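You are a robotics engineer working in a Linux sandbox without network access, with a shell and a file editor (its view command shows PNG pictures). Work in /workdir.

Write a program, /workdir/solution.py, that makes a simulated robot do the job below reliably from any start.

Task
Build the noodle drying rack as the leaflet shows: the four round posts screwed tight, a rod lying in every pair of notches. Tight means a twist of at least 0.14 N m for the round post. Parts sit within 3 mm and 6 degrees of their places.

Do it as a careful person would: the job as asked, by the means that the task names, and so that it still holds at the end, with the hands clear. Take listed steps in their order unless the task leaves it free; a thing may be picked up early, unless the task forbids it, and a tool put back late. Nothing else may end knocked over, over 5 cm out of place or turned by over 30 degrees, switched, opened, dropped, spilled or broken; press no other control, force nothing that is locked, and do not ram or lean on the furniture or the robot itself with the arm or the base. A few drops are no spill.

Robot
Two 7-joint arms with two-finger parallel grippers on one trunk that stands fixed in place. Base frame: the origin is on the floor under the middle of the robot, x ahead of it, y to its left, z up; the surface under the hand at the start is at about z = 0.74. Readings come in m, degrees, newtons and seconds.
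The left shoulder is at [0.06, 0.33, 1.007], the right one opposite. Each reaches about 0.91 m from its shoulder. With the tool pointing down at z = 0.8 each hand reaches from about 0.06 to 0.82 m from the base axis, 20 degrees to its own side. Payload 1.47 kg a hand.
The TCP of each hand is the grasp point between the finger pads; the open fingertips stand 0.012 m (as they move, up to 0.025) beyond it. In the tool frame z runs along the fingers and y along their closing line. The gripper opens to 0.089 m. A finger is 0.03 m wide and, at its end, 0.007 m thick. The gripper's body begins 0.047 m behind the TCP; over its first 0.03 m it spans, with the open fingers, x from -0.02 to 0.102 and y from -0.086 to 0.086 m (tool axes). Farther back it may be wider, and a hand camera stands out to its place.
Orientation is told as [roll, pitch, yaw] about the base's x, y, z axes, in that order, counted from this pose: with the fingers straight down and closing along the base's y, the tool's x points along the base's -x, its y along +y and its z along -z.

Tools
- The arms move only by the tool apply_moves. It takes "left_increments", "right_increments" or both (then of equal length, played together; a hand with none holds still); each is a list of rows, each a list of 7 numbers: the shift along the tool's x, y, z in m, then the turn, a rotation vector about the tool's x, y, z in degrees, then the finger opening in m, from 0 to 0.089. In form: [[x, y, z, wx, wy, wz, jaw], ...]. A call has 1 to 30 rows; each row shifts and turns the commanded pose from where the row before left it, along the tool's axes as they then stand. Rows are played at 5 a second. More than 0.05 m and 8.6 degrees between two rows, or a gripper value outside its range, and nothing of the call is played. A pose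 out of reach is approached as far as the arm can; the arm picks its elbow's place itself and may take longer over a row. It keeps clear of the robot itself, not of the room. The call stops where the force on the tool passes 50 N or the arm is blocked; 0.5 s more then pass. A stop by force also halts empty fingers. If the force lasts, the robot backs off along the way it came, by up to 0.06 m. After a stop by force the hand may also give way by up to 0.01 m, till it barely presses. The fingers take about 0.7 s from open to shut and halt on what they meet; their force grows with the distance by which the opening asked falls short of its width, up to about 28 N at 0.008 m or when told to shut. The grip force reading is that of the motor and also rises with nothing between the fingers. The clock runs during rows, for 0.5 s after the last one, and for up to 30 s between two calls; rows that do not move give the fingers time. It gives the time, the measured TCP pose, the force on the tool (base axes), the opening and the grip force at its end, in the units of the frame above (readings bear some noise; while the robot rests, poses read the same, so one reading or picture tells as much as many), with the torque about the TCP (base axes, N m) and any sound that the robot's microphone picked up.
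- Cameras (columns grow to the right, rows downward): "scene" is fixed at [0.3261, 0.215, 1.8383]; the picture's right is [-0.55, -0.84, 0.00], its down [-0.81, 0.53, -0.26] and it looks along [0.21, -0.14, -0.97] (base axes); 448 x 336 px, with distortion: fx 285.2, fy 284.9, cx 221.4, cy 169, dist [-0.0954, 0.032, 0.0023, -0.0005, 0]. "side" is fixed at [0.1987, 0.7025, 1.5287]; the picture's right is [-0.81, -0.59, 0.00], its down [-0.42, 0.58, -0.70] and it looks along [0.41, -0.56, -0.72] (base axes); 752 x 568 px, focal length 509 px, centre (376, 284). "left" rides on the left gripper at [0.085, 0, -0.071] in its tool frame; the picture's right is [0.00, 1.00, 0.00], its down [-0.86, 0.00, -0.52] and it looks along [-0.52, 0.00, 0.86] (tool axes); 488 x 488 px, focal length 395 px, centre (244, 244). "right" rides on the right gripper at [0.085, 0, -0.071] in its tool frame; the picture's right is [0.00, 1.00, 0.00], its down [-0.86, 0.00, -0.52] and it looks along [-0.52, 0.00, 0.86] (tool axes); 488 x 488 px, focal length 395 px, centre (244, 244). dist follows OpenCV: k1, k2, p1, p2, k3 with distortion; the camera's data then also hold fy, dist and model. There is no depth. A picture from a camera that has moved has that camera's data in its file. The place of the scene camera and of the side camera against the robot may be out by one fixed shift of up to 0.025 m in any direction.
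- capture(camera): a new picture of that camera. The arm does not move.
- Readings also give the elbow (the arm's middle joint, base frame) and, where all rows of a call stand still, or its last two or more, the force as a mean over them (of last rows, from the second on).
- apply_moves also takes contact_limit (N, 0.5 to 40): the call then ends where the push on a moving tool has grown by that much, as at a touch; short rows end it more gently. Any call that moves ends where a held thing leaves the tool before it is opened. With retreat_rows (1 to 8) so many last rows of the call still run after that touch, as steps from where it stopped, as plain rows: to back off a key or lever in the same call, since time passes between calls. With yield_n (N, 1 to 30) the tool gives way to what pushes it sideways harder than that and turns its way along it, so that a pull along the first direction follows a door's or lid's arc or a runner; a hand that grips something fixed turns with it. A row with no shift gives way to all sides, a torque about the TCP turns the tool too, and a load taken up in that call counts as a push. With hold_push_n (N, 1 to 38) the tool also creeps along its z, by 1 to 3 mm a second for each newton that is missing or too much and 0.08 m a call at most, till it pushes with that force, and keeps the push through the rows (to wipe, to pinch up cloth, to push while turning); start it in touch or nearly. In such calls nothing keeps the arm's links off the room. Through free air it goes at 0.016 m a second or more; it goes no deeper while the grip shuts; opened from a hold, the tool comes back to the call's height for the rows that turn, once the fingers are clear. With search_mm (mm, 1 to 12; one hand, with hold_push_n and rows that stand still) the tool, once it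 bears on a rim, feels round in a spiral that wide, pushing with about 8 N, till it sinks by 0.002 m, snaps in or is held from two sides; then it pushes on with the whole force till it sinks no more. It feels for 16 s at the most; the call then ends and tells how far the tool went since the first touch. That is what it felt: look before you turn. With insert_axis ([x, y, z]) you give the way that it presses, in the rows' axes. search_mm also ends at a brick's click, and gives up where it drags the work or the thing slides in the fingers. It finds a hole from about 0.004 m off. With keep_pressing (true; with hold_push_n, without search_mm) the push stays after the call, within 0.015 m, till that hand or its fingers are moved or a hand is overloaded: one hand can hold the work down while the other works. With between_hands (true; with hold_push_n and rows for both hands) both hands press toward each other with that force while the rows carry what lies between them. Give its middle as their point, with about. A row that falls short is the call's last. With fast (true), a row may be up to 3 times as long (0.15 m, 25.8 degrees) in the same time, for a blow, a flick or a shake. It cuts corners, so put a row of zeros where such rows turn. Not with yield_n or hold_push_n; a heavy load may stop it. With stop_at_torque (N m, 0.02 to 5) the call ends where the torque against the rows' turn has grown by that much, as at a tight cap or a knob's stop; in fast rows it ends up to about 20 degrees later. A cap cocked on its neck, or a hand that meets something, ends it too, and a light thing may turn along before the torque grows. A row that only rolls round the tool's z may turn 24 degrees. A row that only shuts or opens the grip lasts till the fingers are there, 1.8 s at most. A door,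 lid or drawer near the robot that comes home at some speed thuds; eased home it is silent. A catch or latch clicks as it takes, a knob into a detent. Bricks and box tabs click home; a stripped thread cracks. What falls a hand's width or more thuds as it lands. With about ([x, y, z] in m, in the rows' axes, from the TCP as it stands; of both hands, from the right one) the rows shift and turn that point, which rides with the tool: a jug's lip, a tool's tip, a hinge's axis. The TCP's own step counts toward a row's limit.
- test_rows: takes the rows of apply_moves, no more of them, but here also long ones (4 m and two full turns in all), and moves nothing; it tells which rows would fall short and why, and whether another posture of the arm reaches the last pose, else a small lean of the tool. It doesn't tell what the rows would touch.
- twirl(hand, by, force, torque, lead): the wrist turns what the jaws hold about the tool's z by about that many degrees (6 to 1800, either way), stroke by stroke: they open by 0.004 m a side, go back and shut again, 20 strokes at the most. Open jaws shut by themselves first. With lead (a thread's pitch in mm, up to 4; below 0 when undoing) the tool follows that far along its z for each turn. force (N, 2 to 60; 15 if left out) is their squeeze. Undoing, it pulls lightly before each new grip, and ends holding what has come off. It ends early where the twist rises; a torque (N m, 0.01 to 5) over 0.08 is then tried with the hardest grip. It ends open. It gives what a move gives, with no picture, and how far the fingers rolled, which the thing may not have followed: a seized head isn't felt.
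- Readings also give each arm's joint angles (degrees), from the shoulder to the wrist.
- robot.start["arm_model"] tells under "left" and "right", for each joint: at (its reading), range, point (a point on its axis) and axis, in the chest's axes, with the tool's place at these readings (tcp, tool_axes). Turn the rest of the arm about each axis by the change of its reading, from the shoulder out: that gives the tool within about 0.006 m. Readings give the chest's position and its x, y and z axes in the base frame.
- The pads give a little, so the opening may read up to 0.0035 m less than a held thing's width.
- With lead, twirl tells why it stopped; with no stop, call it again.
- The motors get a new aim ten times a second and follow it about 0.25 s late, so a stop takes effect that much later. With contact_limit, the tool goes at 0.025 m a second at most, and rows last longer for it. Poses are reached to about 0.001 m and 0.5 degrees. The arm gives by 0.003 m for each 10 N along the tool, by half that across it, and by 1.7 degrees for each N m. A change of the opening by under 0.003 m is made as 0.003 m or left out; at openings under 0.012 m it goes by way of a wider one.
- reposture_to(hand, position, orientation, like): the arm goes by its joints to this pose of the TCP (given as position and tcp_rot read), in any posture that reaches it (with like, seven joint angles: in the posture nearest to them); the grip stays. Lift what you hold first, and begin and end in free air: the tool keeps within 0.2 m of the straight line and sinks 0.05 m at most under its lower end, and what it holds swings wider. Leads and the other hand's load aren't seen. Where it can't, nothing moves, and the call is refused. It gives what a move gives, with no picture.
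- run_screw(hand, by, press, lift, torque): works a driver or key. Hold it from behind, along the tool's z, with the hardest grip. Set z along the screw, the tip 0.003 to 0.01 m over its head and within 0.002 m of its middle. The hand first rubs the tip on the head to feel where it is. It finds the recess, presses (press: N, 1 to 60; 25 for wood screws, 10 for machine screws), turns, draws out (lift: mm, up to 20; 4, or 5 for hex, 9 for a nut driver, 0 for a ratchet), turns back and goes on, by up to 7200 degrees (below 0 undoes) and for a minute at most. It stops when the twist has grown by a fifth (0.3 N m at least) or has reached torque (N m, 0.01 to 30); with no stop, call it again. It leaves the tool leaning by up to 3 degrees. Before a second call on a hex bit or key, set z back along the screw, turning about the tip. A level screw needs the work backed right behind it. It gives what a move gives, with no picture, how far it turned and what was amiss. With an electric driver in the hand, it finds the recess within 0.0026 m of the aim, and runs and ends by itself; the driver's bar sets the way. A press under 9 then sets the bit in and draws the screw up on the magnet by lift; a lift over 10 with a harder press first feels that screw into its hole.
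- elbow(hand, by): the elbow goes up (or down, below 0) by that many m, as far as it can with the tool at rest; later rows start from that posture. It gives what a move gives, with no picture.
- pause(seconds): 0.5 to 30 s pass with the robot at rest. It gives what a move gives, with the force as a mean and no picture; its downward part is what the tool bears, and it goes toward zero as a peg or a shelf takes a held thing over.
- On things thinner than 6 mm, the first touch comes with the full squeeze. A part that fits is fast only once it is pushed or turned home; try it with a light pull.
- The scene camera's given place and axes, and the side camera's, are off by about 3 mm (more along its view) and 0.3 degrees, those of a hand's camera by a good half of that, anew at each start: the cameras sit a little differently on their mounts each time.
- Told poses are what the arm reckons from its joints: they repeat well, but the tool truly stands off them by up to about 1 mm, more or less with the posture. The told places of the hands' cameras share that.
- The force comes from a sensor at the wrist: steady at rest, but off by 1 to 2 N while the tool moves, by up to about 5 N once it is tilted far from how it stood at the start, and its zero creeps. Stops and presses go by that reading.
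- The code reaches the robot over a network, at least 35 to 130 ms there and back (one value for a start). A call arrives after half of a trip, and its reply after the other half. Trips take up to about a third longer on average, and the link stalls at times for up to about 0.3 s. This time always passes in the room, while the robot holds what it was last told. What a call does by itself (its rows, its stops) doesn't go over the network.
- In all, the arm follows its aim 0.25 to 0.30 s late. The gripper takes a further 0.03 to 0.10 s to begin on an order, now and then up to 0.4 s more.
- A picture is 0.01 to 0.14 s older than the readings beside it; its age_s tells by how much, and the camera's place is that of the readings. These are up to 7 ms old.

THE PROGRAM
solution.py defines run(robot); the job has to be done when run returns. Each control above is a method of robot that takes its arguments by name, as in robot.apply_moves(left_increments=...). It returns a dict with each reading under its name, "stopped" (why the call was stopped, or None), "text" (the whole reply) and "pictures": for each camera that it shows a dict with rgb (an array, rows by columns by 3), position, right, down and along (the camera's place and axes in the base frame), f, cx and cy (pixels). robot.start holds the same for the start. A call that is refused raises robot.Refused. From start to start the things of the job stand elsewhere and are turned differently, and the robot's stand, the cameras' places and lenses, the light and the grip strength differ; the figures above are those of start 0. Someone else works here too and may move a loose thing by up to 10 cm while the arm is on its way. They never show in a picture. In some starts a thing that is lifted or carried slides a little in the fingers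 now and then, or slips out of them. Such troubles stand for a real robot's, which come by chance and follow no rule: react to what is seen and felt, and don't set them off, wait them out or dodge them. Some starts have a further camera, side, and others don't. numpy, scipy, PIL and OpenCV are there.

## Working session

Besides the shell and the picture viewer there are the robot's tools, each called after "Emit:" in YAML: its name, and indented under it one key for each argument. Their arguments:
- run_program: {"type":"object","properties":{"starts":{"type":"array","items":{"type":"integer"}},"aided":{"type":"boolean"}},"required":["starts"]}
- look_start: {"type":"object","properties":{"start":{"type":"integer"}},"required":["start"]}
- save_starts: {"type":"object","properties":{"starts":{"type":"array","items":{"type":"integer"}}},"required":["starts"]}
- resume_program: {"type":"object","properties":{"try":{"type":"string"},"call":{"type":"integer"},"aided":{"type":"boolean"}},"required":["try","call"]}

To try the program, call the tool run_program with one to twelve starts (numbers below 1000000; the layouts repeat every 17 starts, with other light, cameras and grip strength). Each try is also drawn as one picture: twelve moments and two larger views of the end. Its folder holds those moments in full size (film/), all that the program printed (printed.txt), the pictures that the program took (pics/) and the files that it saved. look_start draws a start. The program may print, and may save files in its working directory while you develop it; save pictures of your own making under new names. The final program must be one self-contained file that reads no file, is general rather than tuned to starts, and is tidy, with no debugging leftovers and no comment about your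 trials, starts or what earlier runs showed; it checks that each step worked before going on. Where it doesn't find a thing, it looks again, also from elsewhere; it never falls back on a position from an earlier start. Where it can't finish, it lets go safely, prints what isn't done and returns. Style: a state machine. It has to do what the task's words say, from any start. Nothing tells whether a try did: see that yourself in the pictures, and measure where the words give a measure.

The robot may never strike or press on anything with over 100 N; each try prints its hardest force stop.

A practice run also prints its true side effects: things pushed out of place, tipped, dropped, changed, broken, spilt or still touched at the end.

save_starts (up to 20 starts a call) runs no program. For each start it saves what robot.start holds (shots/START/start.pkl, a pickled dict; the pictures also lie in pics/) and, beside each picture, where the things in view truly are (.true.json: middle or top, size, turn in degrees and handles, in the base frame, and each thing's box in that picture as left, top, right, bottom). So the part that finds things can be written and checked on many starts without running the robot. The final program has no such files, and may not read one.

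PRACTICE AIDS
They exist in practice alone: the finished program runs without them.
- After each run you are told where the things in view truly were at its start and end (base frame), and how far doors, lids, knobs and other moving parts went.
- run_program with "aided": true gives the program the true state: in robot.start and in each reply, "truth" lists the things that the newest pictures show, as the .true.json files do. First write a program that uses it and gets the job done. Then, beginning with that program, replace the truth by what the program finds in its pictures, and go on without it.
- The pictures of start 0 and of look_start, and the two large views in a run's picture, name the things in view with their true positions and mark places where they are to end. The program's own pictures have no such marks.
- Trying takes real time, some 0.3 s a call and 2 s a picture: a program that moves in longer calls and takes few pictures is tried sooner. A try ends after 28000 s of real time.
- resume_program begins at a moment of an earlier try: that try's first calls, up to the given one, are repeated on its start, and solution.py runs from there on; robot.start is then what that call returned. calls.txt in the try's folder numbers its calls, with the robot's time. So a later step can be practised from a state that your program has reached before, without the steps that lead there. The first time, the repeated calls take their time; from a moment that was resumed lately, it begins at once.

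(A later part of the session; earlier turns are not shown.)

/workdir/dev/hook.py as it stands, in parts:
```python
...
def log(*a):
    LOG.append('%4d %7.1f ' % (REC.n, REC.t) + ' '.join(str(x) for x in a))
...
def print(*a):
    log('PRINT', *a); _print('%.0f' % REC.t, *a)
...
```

```bash
cd /workdir; dev/lg 039_start149 480 560 170 | head -150
```

```text
 480 889.4 reposture right [0.4267 0.1224 1.1032] [-0.1 28.4 -155.6] [55.1 1.4 0.4 102.4 -17.9 52.7 39.0] 
 482 891.5 r 7 p [0.5534 0.1246 1.1029] [0.1 27.8 -159.1] F [-0.3 0.5 -0.3] T [-0.06 -0.06 -0.04] w 0.0118 j [48 -2 30] ['stops so far: 1 the hardest at 72 N']
 484 893.7 r 7 p [0.5519 -0.001 1.1016] [0.0 28.0 -163.6] F [0.1 0.3 -0.2] T [-0.06 0.01 -0.02] w 0.0118 j [42 -5 26] ['stops so far: 1 the hardest at 72 N']
 485 893.7 fit base 1 views 4 score 0.30 897 at [0.522 0.084 0.766] d [0.5 0.9 0. ] [0. 0. 0.5]
 485 893.7 fit base 1 views 4 score 0.30 886 at [0.68 0.058 0.766] d [0.1 1. 0. ] [0. 0. 0.4]
 485 893.7 fit base 1 views 4 score 0.31 908 at [0.67 0.026 0.766] d [ 0.2 -1.1 0. ] [0. 0. 0.5]
 485 893.7 fit base 1 views 4 score 0.29 895 at [0.716 0.018 0.766] d [-1. -5.4 0. ] [ 0. 0. -0.6]
 485 893.7 fit base 1 views 4 score 0.39 907 at [0.556 0.072 0.766] d [2.4 2.5 0. ] [ 0. 0. -0.9]
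 485 893.7 fit base 1 views 4 score 0.31 878 at [0.508 0.086 0.766] d [-0.1 2.9 0. ] [0. 0. 0.8]
 485 893.7 fit base 1 views 4 score 0.37 910 at [0.562 0.092 0.766] d [2.2 2.8 0. ] [0. 0. 0.5]
 485 893.7 fit base 1 views 4 score 0.30 834 at [0.456 0.168 0.766] d [-1.4 1.5 0. ] [ 0. 0. -0.4]
 485 893.7 fit base 1 views 4 score 0.31 793 at [0.724 0.046 0.766] d [0.7 0.5 0. ] [0. 0. 0.7]
 485 893.7 fit base 1 views 4 score 0.27 930 at [0.666 0.01 0.766] d [-0.2 -0.6 0. ] [0. 0. 0.4]
 485 893.7 fit base 1 views 4 score 0.28 779 at [0.74 0.05 0.766] d [2.1 2.3 0. ] [0. 0. 0.4]
 485 893.7 fit base 1 views 4 score 0.27 892 at [0.728 0.01 0.766] d [2.1 0.8 0. ] [0. 0. 0.4]
 485 893.7 fit base 1 views 4 score 0.26 867 at [0.734 0.032 0.766] d [-0.4 -9. 0. ] [0. 0. 0.5]
 485 893.7 fit base 1 views 4 score 0.24 926 at [ 0.722 -0.01 0.766] d [2.5 1.3 0. ] [0. 0. 0.4]
 485 893.7 fit base 1 views 4 score 0.16 891 at [0.516 0.114 0.766] d [2.1 1.5 0. ] [0. 0. 0.4]
 485 893.7 fit base 1 views 4 score 0.27 863 at [0.512 0.102 0.766] d [1.8 7.5 0. ] [ 0. 0. -0.6]
 485 893.7 fit base 1 views 4 score 0.39 907 at [0.5586 0.0747 0.766 ] d [-0.2 -0.2 0. ] [0. 0. 0.]
 485 893.7 fit base 1 views 4 score 0.39 907 at [0.5584 0.0745 0.766 ] d [-0. -0. 0.] [ 0. 0. -0.]
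 485 893.7 fit base 10 views 4 score 0.66 4512 at [0.5584 0.0745 0.753 ] d [0.1 0.4 0.1] [ 0. 0. -0.1]
 486 900.5 r 19 p [0.4899 0.1585 0.9935] [0.0 -0.9 -106.6] F [0.3 0.2 0.0] T [-0.03 0.03 -0.01] w 0.0118 j [ 45 7 -22] ['stops so far: 1 the hardest at 72 N']
 487 900.5 fit base 10 views 1 score 0.66 660 at [0.5102 0.0887 0.883 ] d [ 0. -0. -0.1] [0. 0. 0.1]
 487 900.5 PRINT BLIND step 4 rod at [0.0 0.051 0.117]
 487 900.5 SEAT right step 4 rod at [0.0 0.051 0.117]
 488 904.7 r 17 p [0.5121 0.0882 0.9886] [-0.1 -1.0 -106.6] F [0.1 0.1 0.1] T [-0.02 0.0 0.0] w 0.0118 j [ 40 4 -29] cl8.0 ['stops so far: 1 the hardest at 72 N']
 489 909.4 r 17 p [0.5113 0.0885 0.9121] [0.4 -0.8 -106.1] F [0.0 0.2 0.1] T [-0.04 -0.01 0.0] w 0.0118 j [ 40 4 -29] cl8.0 ['stops so far: 1 the hardest at 72 N']
 490 912.1 r 11 p [0.5114 0.0891 0.9013] [0.4 -0.8 -106.2] F [-0.9 0.0 1.5] T [0.13 -0.07 0.07] w 0.0118 j [ 40 4 -29] cl8.0 TOUCH 11
 491 913.5 r 3 p [0.5115 0.0886 0.9008] [0.3 -1.2 -106.6] F [0.0 0.2 0.3] T [-0.05 -0.01 0.0] w 0.0213 j [ 40 4 -28] ['stops so far: 1 the hardest at 72 N']
 492 914.9 r 4 p [0.511 0.089 0.9307] [0.3 -1.2 -106.1] F [0.1 0.2 0.1] T [-0.06 0.02 0.0] w 0.0213 j [ 40 4 -29] ['stops so far: 1 the hardest at 72 N']
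 493 916.3 r 4 p [0.511 0.0889 0.9757] [0.3 -1.2 -106.1] F [0.1 0.0 0.0] T [-0.02 0.01 -0.01] w 0.0213 j [ 40 5 -29] ['stops so far: 1 the hardest at 72 N']
 493 916.3 CHECK right step 4 rod at [0.0 0.051 0.117]
 494 916.3 fit rod 1 views 1 score 0.74 145 at [0.5102 0.0887 0.883 ] d [0.3 0.1 0.2] [-0.1 0. 0.3]
 494 916.3 CHOOSE right step 4 rod at [0.0 0.051 0.117]
 494 916.3 INSPECT right step 4 rod at [0.0 0.051 0.117]
 495 919.2 r 11 p [0.4255 -0.0034 1.1031] [-0.1 27.8 -160.1] F [0.1 0.2 0.0] T [-0.04 0.0 -0.02] w 0.0889 j [41 4 32] ['stops so far: 1 the hardest at 72 N']
 497 920.8 r 4 p [0.4273 0.1211 1.1041] [0.2 27.8 -155.6] F [0.3 0.0 0.2] T [-0.01 0.03 0.01] w 0.0889 j [44 12 39] ['stops so far: 1 the hardest at 72 N']
 499 922.3 r 4 p [0.5533 0.1251 1.1044] [-0.1 27.9 -159.1] F [-0.1 0.2 1.1] T [-0.05 0.04 -0.01] w 0.0889 j [40 8 32] ['stops so far: 1 the hardest at 72 N']
 501 923.8 r 4 p [0.5525 -0.0009 1.1023] [-0.1 28.4 -163.6] F [0.3 0.6 -0.4] T [-0.08 0.01 -0.03] w 0.0889 j [32 5 26] ['stops so far: 1 the hardest at 72 N']
 502 923.8 fit base 11 views 4 score 0.63 6486 at [0.5585 0.0749 0.753 ] d [-0.1 0.1 -0.4] [0. 0. 0.2]
 502 923.8 fit base 5 views 4 score 0.72 1353 at [0.5584 0.0749 0.753 ] d [ 0.2 -0. -0.1] [ 0. 0. -0.1]
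 502 923.8 fit rod 1 views 4 score 0.64 801 at [0.51 0.0887 0.883 ] d [ 0.6 -0.4 0.1] [-0.2 0. 0.1]
 502 923.8 fit rod 1 views 4 score 0.64 801 at [0.5106 0.0883 0.8831] d [ 0. -0. 0.] [0. 0. 0.]
 502 923.8 fit rod 1 views 4 score 0.64 801 at [0.5106 0.0883 0.8831] d [ 0. 0. -0.] [-0. 0. 0.]
 502 923.8 fit rod 1 views 4 score 0.64 801 at [0.5106 0.0883 0.8831] d [ 0. 0. -0.] [-0. 0. 0.]
 502 923.8 fit rod 1 views 4 score 0.65 731 at [0.5422 0.0787 0.8829] d [ 0.1 0.4 -0.5] [-0.1 0. 0. ]
 502 923.8 fit rod 1 views 4 score 0.65 731 at [0.5423 0.0791 0.8824] d [ 0. 0. -0.] [0. 0. 0.]
 502 923.8 fit rod 1 views 4 score 0.65 731 at [0.5423 0.0791 0.8824] d [ 0. 0. -0.] [-0. 0. -0.]
 502 923.8 fit rod 1 views 4 score 0.65 731 at [0.5423 0.0791 0.8824] d [ 0. 0. -0.] [-0. 0. -0.]
 502 923.8 fit rod 1 views 4 score 0.63 692 at [0.5756 0.0707 0.883 ] d [-0.4 0.3 -0.3] [-0.1 0. 0.1]
 502 923.8 fit rod 1 views 4 score 0.63 692 at [0.5752 0.0711 0.8827] d [ 0. -0. -0.] [0. 0. 0.]
 502 923.8 fit rod 1 views 4 score 0.63 692 at [0.5752 0.0711 0.8827] d [ 0. 0. -0.] [-0. 0. -0.]
 502 923.8 fit rod 1 views 4 score 0.63 692 at [0.5752 0.0711 0.8827] d [ 0. 0. -0.] [-0. 0. -0.]
 502 923.8 fit rod 1 views 4 score 0.62 610 at [0.6082 0.0609 0.883 ] d [-0.5 0.1 -0. ] [-0.2 0.1 0.1]
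 502 923.8 fit rod 1 views 4 score 0.62 609 at [0.6076 0.061 0.883 ] d [-0. -0. -0.] [0. 0. 0.]
 502 923.8 fit rod 1 views 4 score 0.62 610 at [0.6076 0.061 0.883 ] d [-0. 0. 0.] [-0. 0. -0.]
 502 923.8 fit rod 1 views 4 score 0.62 609 at [0.6076 0.061 0.883 ] d [ 0. 0. -0.] [-0. 0. -0.]
 502 923.8 CHOOSE right step 4 rod at [0.0 0.051 0.117]
 503 929.9 r 15 p [0.3602 -0.4704 1.1104] [-5.4 14.1 159.3] F [0.3 0.9 0.2] T [-0.12 0.03 -0.03] w 0.0889 j [ 11 -26 12] ['stops so far: 1 the hardest at 72 N']
 504 931.4 reposture right [0.3605 -0.4702 1.1101] [-5.2 14.0 159.4] [-26.8 -39.2 -2.2 131.4 5.9 74.7 -9.5] 
 505 931.4 APPROACH left step 5 round post at [0.125 -0.085 0.111]
 505 931.4 plan left [ 0.5898 -0.1396 0.8122] cost 2.5 lean [ 4.8711 -6.3461] [ 7.7949 -1.1259] grip [-0.0108 -0. 0.0923] CARRY
 506 936.2 l 20 p [0.5882 -0.1382 0.912] [-0.1 7.9 127.7] F [-0.3 0.0 0.7] T [0.01 -0.04 0.01] w 0.0369 j [23 34 0] ['stops so far: 1 the hardest at 72 N']
 507 936.2 fit round post 1 views 1 score 0.80 89 at [ 0.5898 -0.1396 0.8122] d [-0.3 -0.1 -0.3] [ 0.2 -0. 0. ]
 507 936.2 GRASP left step 5 round post at [0.125 -0.085 0.111]
 508 941.5 l 19 p [0.588 -0.139 0.8421] [-0.1 8.0 127.7] F [0.0 0.1 0.6] T [-0.01 0.02 0.01] w 0.0369 j [22 32 2] cl4.0 ['stops so far: 1 the hardest at 72 N']
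 509 941.5 fit round post 1 views 1 score 0.86 88 at [ 0.5895 -0.1396 0.8119] d [ 0.1 -0. -0.3] [-0. 0.1 0. ]
 510 942.6 l 1 p [0.5881 -0.139 0.843] [-0.1 8.0 127.7] F [0.3 0.1 0.6] T [-0.02 0.06 0.01] w 0.0217 j [22 32 2] ['stops so far: 1 the hardest at 72 N']
 511 943.8 l 3 p [0.5879 -0.1387 0.877] [-0.1 8.0 127.7] F [-0.2 0.2 0.1] T [-0.03 -0.01 0.01] w 0.0217 j [23 32 1] ['stops so far: 1 the hardest at 72 N']
 511 943.8 CARRY left step 5 round post at [0.125 -0.085 0.111]
 512 950.0 l 28 p [0.6787 0.2106 1.0184] [0.0 7.8 171.7] F [0.1 0.4 -0.1] T [-0.07 0.03 0.0] w 0.0217 j [-7 25 10] ['stops so far: 1 the hardest at 72 N']
 513 950.0 fit base 11 views 1 score 0.70 325 at [0.6747 0.1717 0.877 ] d [-1.4 -0.6 0.3] [ 0. 0. -0.2]
 513 950.0 PRINT BLIND step 5 round post at [0.125 -0.085 0.111]
 514 955.2 l 22 p [0.4252 0.0252 1.1027] [0.0 28.1 160.9] F [-0.3 1.1 0.7] T [-0.12 0.05 -0.04] w 0.0217 j [-1 37 14] ['stops so far: 1 the hardest at 72 N']
 515 956.7 reposture left [0.4247 0.0253 1.1026] [0.1 28.0 160.9] [36.1 -20.2 7.1 124.5 -11.2 50.2 29.4] 
 517 958.8 l 7 p [0.4247 0.1481 1.1035] [0.0 28.1 167.1] F [-0.7 0.7 0.9] T [-0.08 0.01 -0.01] w 0.0217 j [31 -1 22] ['stops so far: 1 the hardest at 72 N']
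 519 960.9 l 7 p [0.5518 0.1467 1.1048] [0.1 28.2 170.3] F [-0.6 1.0 1.0] T [-0.13 0.03 -0.05] w 0.0217 j [28 -5 18] ['stops so far: 1 the hardest at 72 N']
 521 963.0 l 7 p [0.5523 0.0215 1.103] [-0.3 28.3 164.8] F [-0.1 0.9 1.2] T [-0.12 0.09 -0.05] w 0.0217 j [33 2 26] ['stops so far: 1 the hardest at 72 N']
 522 963.0 fit base 1 views 4 score 0.32 1129 at [0.724 0.056 0.766] d [2.6 1.3 0. ] [0. 0. 0.3]
 522 963.0 fit base 1 views 4 score 0.31 1154 at [0.682 0.07 0.766] d [0.3 0.6 0. ] [0. 0. 0.3]
 522 963.0 fit base 1 views 4 score 0.30 1052 at [0.52 0.084 0.766] d [0.4 1.9 0. ] [0. 0. 0.6]
 522 963.0 fit base 1 views 4 score 0.30 1199 at [0.67 0.028 0.766] d [-0.4 -1.1 0. ] [0. 0. 0.5]
 522 963.0 fit base 1 views 4 score 0.30 1100 at [0.728 0.07 0.766] d [3.7 4.7 0. ] [ 0. 0. -1.2]
 522 963.0 fit base 1 views 4 score 0.29 992 at [0.502 0.074 0.766] d [0.3 0.2 0. ] [ 0. 0. -0.5]
 522 963.0 fit base 1 views 4 score 0.29 1151 at [0.64 0.088 0.766] d [ 1.2 -7. 0. ] [ 0. 0. -0.3]
 522 963.0 fit base 1 views 4 score 0.29 1157 at [0.714 0.018 0.766] d [ 0.1 -4.1 0. ] [ 0. 0. -1.]
 522 963.0 fit base 1 views 4 score 0.31 1214 at [0.626 0.04 0.766] d [ 3.4 -1.5 0. ] [0. 0. 1.1]
 522 963.0 fit base 1 views 4 score 0.34 1153 at [0.554 0.06 0.766] d [-0.5 -0.4 0. ] [0. 0. 0.4]
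 522 963.0 fit base 1 views 4 score 0.28 1054 at [0.516 0.072 0.766] d [ 0. -1.8 0. ] [0. 0. 0.7]
 522 963.0 fit base 1 views 4 score 0.26 1094 at [0.69 0.1 0.766] d [1.3 1.6 0. ] [ 0. 0. -1.2]
 522 963.0 fit base 1 views 4 score 0.32 1112 at [0.566 0.104 0.766] d [0.4 0.3 0. ] [0. 0. 0.3]
 522 963.0 fit base 1 views 4 score 0.36 1137 at [0.562 0.092 0.766] d [1.2 1.2 0. ] [0. 0. 0.3]
 522 963.0 fit base 1 views 4 score 0.30 1012 at [0.51 0.104 0.766] d [2.4 4.4 0. ] [ 0. 0. -1.1]
 522 963.0 fit base 1 views 4 score 0.31 1154 at [0.55 0.046 0.766] d [0.8 4.4 0. ] [0. 0. 0.5]
 522 963.0 fit base 1 views 4 score 0.36 1145 at [0.5586 0.0749 0.766 ] d [-0.6 0.3 0. ] [ 0. 0. -0.1]
 522 963.0 fit base 1 views 4 score 0.36 1137 at [0.5632 0.0932 0.766 ] d [0. 0. 0.] [ 0. 0. -0.]
 522 963.0 fit base 11 views 4 score 0.36 6183 at [0.5632 0.0933 0.753 ] d [ 0.6 3.2 -0.1] [0. 0. 0.2]
 523 969.3 l 19 p [0.6841 0.232 1.018] [-0.1 7.9 171.7] F [-0.1 0.4 -0.2] T [-0.07 0.0 0.0] w 0.0217 j [ 17 -10 -2] ['stops so far: 1 the hardest at 72 N']
 524 969.3 fit base 11 views 1 score 0.45 326 at [0.68 0.1932 0.877 ] d [-0.9 -1. 0.2] [ 0. 0. -0.]
 524 969.3 PRINT BLIND step 5 round post at [0.125 -0.085 0.111]
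 524 969.3 fit round post 1 views 1 score 0.79 60 at [0.686 0.2317 1.0041] d [0.2 0.3 0. ] [ 0.2 -0.1 -0. ]
 524 969.3 fit round post 1 views 1 score 0.79 60 at [0.686 0.2317 1.0041] d [0.1 0.3 4. ] [ 0.2 -0.2 -0. ]
 524 969.3 fit round post 1 views 1 score 0.79 60 at [0.686 0.2317 1.0041] d [0.1 0.3 3.9] [ 0.2 -0.2 -0. ]
 524 969.3 SEAT left step 5 round post at [0.125 -0.085 0.111]
 525 973.3 l 16 p [0.6784 0.1919 0.9892] [-0.1 7.9 171.7] F [-0.1 0.6 0.1] T [-0.1 0.01 0.0] w 0.0217 j [20 -9 2] cl8.0 ['stops so far: 1 the hardest at 72 N']
 526 975.8 l 10 p [0.6785 0.1928 0.969] [0.4 8.0 171.8] F [0.2 0.2 0.1] T [-0.03 0.04 0.0] w 0.0217 j [20 -9 2] cl8.0 ['stops so far: 1 the hardest at 72 N']
 527 977.2 l 3 p [0.6785 0.1928 0.9691] [0.4 8.0 171.8] F [0.1 0.3 0.2] T [-0.05 0.03 0.0] w 0.0376 j [20 -9 2] ['heard: thud' 'stops so far: 1 the hardest at 72 N']
 528 978.7 l 4 p [0.6738 0.1934 0.9991] [0.4 8.0 171.8] F [0.0 0.4 0.4] T [-0.06 0.01 0.01] w 0.0376 j [20 -9 2] ['stops so far: 1 the hardest at 72 N']
 529 980.1 l 4 p [0.6741 0.1935 1.0442] [0.4 8.0 171.8] F [-0.4 0.3 0.1] T [-0.05 -0.04 -0.02] w 0.0376 j [19 -9 2] ['stops so far: 1 the hardest at 72 N']
 529 980.1 CHECK left step 5 round post at [0.125 -0.085 0.111]
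 530 980.1 fit round post 1 views 1 score 0.32 89 at [0.68 0.1932 0.9442] d [ 0.9 -4.7 -0. ] [-0.2 -0.1 0. ]
 530 980.1 INSPECT left step 5 round post at [0.125 -0.085 0.111]
 531 983.6 l 10 p [0.4309 0.046 1.214] [-0.1 28.0 161.9] F [-0.5 1.0 1.3] T [-0.12 0.01 -0.04] w 0.0889 j [33 7 24] ['stops so far: 1 the hardest at 72 N']
 533 985.9 l 4 p [0.4286 0.1683 1.2148] [0.1 28.0 168.4] F [-0.3 1.0 1.1] T [-0.13 0.03 -0.03] w 0.0889 j [31 -2 18] ['stops so far: 1 the hardest at 72 N']
 535 988.2 l 4 p [0.5561 0.1664 1.2161] [-0.2 28.0 171.3] F [-0.5 1.0 1.3] T [-0.12 0.02 -0.04] w 0.0889 j [28 -7 14] ['stops so far: 1 the hardest at 72 N']
 537 990.5 l 4 p [0.5579 0.0437 1.2146] [-0.1 27.8 165.6] F [-0.5 0.8 1.2] T [-0.09 0.02 -0.02] w 0.0889 j [33 0 20] ['stops so far: 1 the hardest at 72 N']
 538 990.5 fit base 12 views 4 score 0.37 8166 at [0.5638 0.0965 0.753 ] d [ 0.1 -0.5 -0.5] [ 0. 0. -0.]
 538 990.5 fit base 5 views 4 score 0.40 1349 at [0.5639 0.096 0.753 ] d [ 0.5 1.3 -0.1] [ 0. 0. -0.1]
 538 990.5 fit round post 1 views 4 score 0.21 267 at [0.6801 0.1927 0.9442] d [ 1.4 -1.4 -0. ] [-0.5 0.1 0. ]
 538 990.5 fit round post 1 views 4 score 0.21 266 at [0.6815 0.1913 0.9441] d [-0. 0.1 0.6] [0. 0. 0.]
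 538 990.5 fit round post 1 views 4 score 0.28 261 at [0.6815 0.1914 0.9448] d [-1.8 2.2 0.3] [-4.5 -3.5 0. ]
 538 990.5 fit round post 1 views 4 score 0.29 263 at [0.6797 0.1936 0.9451] d [-0.3 0. 0.2] [-0.5 -0.3 -0. ]
 538 990.5 PRINT step 5 round post at [0.125 -0.085 0.111]: not seen there
 538 990.5 fit rod 1 views 4 score 0.50 800 at [0.5153 0.1096 0.883 ] d [ 0.4 -1.7 0.1] [-0.1 0. 0.1]
 538 990.5 fit rod 1 views 4 score 0.58 796 at [0.5157 0.1079 0.8831] d [ -2.8 -10.4 0.5] [0. 0. 0.]
 538 990.5 fit rod 1 views 4 score 0.58 811 at [0.5129 0.0976 0.8836] d [-0. -0.3 1.4] [ 0.3 -0.1 0.1]
 538 990.5 fit rod 1 views 4 score 0.58 811 at [0.5129 0.0972 0.8849] d [-0. -0. 0.1] [ 0. -0. -0.]
 538 990.5 PRINT step 4 rod at [0.0 0.051 0.117]: not seated
 538 990.5 fit rod 1 views 4 score 0.49 937 at [0.5479 0.1001 0.883 ] d [-0.5 -0.7 -1.9] [ 0.2 -0. -0.1]
 538 990.5 fit rod 1 views 4 score 0.56 901 at [0.5474 0.0994 0.8811] d [ -3. -10.4 -0. ] [0. 0. 0.]
 538 990.5 fit rod 1 views 4 score 0.56 914 at [0.5444 0.089 0.8811] d [-0.1 -0.4 0.2] [ 0.7 -0.2 -0.1]
 538 990.5 fit rod 1 views 4 score 0.56 914 at [0.5444 0.089 0.8811] d [-0.1 -0.3 0. ] [ 0.5 -0.1 -0.1]
 538 990.5 PRINT step 4 rod at [0.0 0.017 0.117]: not seated
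 538 990.5 fit rod 1 views 4 score 0.47 929 at [0.581 0.092 0.883] d [-0.7 -1.4 -0.9] [-0.6 0.2 -0. ]
 538 990.5 fit rod 1 views 4 score 0.55 893 at [0.5802 0.0906 0.8821] d [-2.8 -9.5 0.1] [0. 0. 0.]
 538 990.5 fit rod 1 views 4 score 0.55 913 at [0.5775 0.0811 0.8822] d [-0.2 -0.3 -0.2] [ 1.3 -0.4 0. ]
 538 990.5 fit rod 1 views 4 score 0.55 913 at [0.5773 0.0808 0.882 ] d [-0. -0. -0.] [ 0. -0. 0.]
 538 990.5 fit rod 1 views 4 score 0.44 932 at [0.6134 0.0819 0.883 ] d [0.2 1.7 0.7] [ 0.2 -0.1 0.2]
 538 990.5 fit rod 1 views 4 score 0.51 912 at [0.6136 0.0836 0.8837] d [ -3.7 -13. 0.2] [0. 0. 0.]
 538 990.5 fit rod 1 views 4 score 0.51 923 at [0.6099 0.0706 0.8838] d [-0.3 -0.2 1.2] [-0.2 0.1 -0.1]
 538 990.5 fit rod 1 views 4 score 0.51 921 at [0.6099 0.0706 0.8838] d [-0.1 -0.1 0.4] [-0. 0. -0.1]
 538 990.5 PRINT step 4 rod at [0.0 -0.051 0.117]: not seated
 538 990.5 SURVEY left step 5 round post at [0.125 -0.085 0.111]
 539 996.3 l 14 p [0.4909 0.4923 1.0864] [-0.2 27.9 -170.5] F [-0.5 0.6 1.2] T [-0.11 -0.01 -0.03] w 0.0889 j [ 15 -32 0] ['stops so far: 1 the hardest at 72 N']
 540 997.7 reposture left [0.4916 0.493 1.0864] [-0.1 28.0 -170.5] [-19.0 -23.7 -3.4 130.7 6.4 45.8 -16.3] 
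 542 1000.3 l 6 p [0.6992 0.4938 1.0875] [0.0 27.7 -172.8] F [-0.1 1.1 0.9] T [-0.16 0.07 -0.06] w 0.0889 j [-15 0 -11] ['stops so far: 1 the hardest at 72 N']
 544 1003.0 l 6 p [0.6989 0.2999 1.0873] [-0.1 27.8 178.6] F [-0.6 1.2 0.8] T [-0.16 -0.03 -0.06] w 0.0889 j [-2 6 3] ['stops so far: 1 the hardest at 72 N']
 546 1005.6 l 6 p [0.4902 0.2995 1.0864] [0.0 28.1 178.1] F [-0.6 1.2 0.8] T [-0.17 -0.03 -0.07] w 0.0889 j [-1 5 1] ['stops so far: 1 the hardest at 72 N']
 548 1008.3 l 6 p [0.4906 0.1088 1.0866] [0.1 28.0 167.0] F [-0.6 1.0 1.0] T [-0.12 -0.01 -0.04] w 0.0889 j [ 6 21 14] ['stops so far: 1 the hardest at 72 N']
```

```bash
cd /workdir; ls runs | tail -50 | tr '\n' ' '; cat > dev/s1.py <<'E'
import glob,re,collections,numpy as np
D=collections.defaultdict(list)
for f in sorted(glob.glob('runs/0[23]*/log.txt')):
    if '039' in f: continue
    state=None; first=None; far=0
    for l in open(f):
        m=re.search(r'\d (START|SURVEY|SHIFT_BASE|CHOOSE|APPROACH|GRASP|CARRY|SEAT|INSPECT|CHECK|TIGHTEN|PUT_DOWN|RECOVER) ',l)
        if m: state=m.group(1)
        m=re.search(r'fit base (\d+) views (\d+) score ([\d.]+) (\d+) at \[([^\]]*)\]',l)
        if m:
            n,v,s=int(m.group(1)),int(m.group(2)),float(m.group(3))
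            if n>1: D[state,v].append((s,f,l.split()[0],n))
for k,v in sorted(D.items(),key=str):
    s=np.array([x[0] for x in v]); print(k,len(v),np.percentile(s,[0,1,5,50]).round(2),[(x[0],x[1][5:-8],x[2],x[3]) for x in sorted(v)[:5]])
E
python3 dev/s1.py; grep -n "row 3 steps" -B12 -A6 runs/039_start149/log.txt | cut -c1-220
```

```text
026_start2 026_start4 026_start5 026_start6 026_start7 026_start9 027_start10 027_start13 027_start14 027_start15 027_start2 027_start3 027_start6 027_start7 027_start8 027_start9 028_start14 029_start14 030_start135 030_start136 030_start137 030_start138 030_start139 030_start140 030_start141 030_start142 030_start143 030_start144 030_start145 030_start146 031_start135 031_start136 037_start140 037_start147 037_start148 037_start149 037_start150 037_start151 037_start152 037_start3052 037_start3060 037_start3071 037_start3074 037_start3095 038_start136 038_start151 038_start3052 038_start3074 039_start149 039_start3052 ('APPROACH', 1) 675 [0.51 0.53 0.57 0.66] [(0.51, '022_start125', '1035', 20), (0.51, '022_start125', '333', 10), (0.51, '023_start7', '653', 11), (0.52, '022_start125', '1012', 19), (0.53, '022_start130', '826', 17)]
('CARRY', 1) 1077 [0.   0.47 0.53 0.68] [(0.0, '026_start1', '238', 2), (0.0, '026_start6', '291', 4), (0.0, '038_start3052', '179', 3), (0.38, '027_start15', '756', 12), (0.42, '022_start125', '1000', 18)]
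('CARRY', 4) 2 [0.83 0.83 0.83 0.84] [(0.83, '026_start6', '300', 4), (0.84, '026_start1', '246', 2)]
('INSPECT', 4) 460 [0.48 0.5  0.53 0.64] [(0.48, '022_start125', '360', 11), (0.48, '031_start135', '807', 21), (0.49, '023_start7', '770', 11), (0.49, '031_start135', '326', 11), (0.49, '038_start151', '936', 21)]
('SURVEY', 12) 312 [0.46 0.48 0.52 0.6 ] [(0.46, '022_start125', '776', 15), (0.47, '027_start8', '829', 13), (0.48, '022_start115', '888', 20), (0.48, '022_start125', '844', 15), (0.48, '022_start125', '888', 15)]
('SURVEY', 4) 316 [0.49 0.52 0.55 0.65] [(0.49, '027_start8', '837', 13), (0.5, '027_start10', '787', 12), (0.51, '027_start3', '360', 11), (0.52, '022_start125', '896', 15), (0.52, '024_start3', '473', 11)]
1556- 732  1313.9       fit base 1 views 6 score 0.23 1101 at [0.416 0.078 0.766] d [-2.2 -0.8  0. ] [ 0.  0. -0.]
1557- 732  1313.9       fit base 1 views 6 score 0.32 1119 at [0.546 0.026 0.766] d [-1.2  2.5  0. ] [0.  0.  0.5]
1558- 732  1313.9       fit base 1 views 6 score 0.53 849 at [0.5   0.608 0.766] d [3.6 3.  0. ] [ 0.   0.  -0.7]
1559- 732  1313.9       fit base 1 views 6 score 0.20 894 at [0.416 0.024 0.766] d [-2.3  0.3  0. ] [ 0.  0. -0.]
1560- 732  1313.9       fit base 1 views 6 score 0.21 1223 at [0.416 0.158 0.766] d [-2.2  2.3  0. ] [ 0.   0.  -0.1]
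1561- 732  1313.9       fit base 1 views 6 score 0.20 1229 at [0.416 0.178 0.766] d [-2.1 -2.4  0. ] [ 0.   0.  -0.1]
1562- 732  1313.9       fit base 1 views 6 score 0.30 588 at [0.512 0.64  0.766] d [1.5 4.  0. ] [ 0.   0.  -1.1]
1563- 732  1313.9       fit base 1 views 6 score 0.47 835 at [0.532 0.608 0.766] d [-0.1  2.6  0. ] [ 0.   0.  -0.6]
1564- 732  1313.9       fit base 1 views 6 score 0.38 1303 at [0.5642 0.0961 0.766 ] d [-1.2 -4.5  0. ] [ 0.   0.  -0.2]
1565- 732  1313.9       fit base 1 views 12 score 0.54 861 at [0.5128 0.6109 0.766 ] d [0. 0. 0.] [ 0.  0. -0.]
1566- 733  1321.8     r 15 p [0.3195, 0.3532, 1.1037] [0.0, 28.0, -146.3] F [-0.4, 0.6, -0.2] T [-0.08, -0.06, -0.04] w 0.0885 j [68 15 46]   ['stops so far: 1, the hardest at 72 N']
1567- 734  1321.8     capture right
1568: 735  1321.8 REFUSED apply_moves row 3 steps farther than a row can; nothing moved
1569: 735  1321.8 PRINT stopped while trying to look over the table and find the parts: row 3 steps farther than a row can; nothing moved
1570- 735  1321.8 RECOVER right step 5, round post at [0.125, -0.085, 0.111] on the base
1571- 736  1323.0     r 2 p [0.3201, 0.3531, 1.1045] [0.0, 28.1, -146.3] F [0.1, 0.0, 0.2] T [-0.02, 0.02, -0.01] w 0.0885 j [68 16 46]   ['stops so far: 1, the hardest at 72 N']
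1572- 737  1325.6     r 6 p [0.3048, 0.3122, 1.1746] [0.0, 28.1, -146.3] F [0.1, 0.1, 0.4] T [-0.04, 0.02, -0.01] w 0.0885 j [68 16 45]   ['stops so far: 1, the hardest at 72 N']
1573- 737  1325.6 SURVEY right step 5, round post at [0.125, -0.085, 0.111] on the base
1574- 738  1331.1     r 24 p [0.4987, -0.4826, 1.0868] [0.1, 27.6, 170.7] F [0.1, 0.1, 0.2] T [-0.03, 0.02, -0.03] w 0.0885 j [ 30 -42   9]   ['stops so far: 1, the hardest at 72 N']
1575- 739  1332.7     reposture right [0.499, -0.4827, 1.0867] [0.2, 27.5, 170.7] [-13.6, -23.0, -6.5, 129.8, 3.1, 46.0, -12.5] 
```

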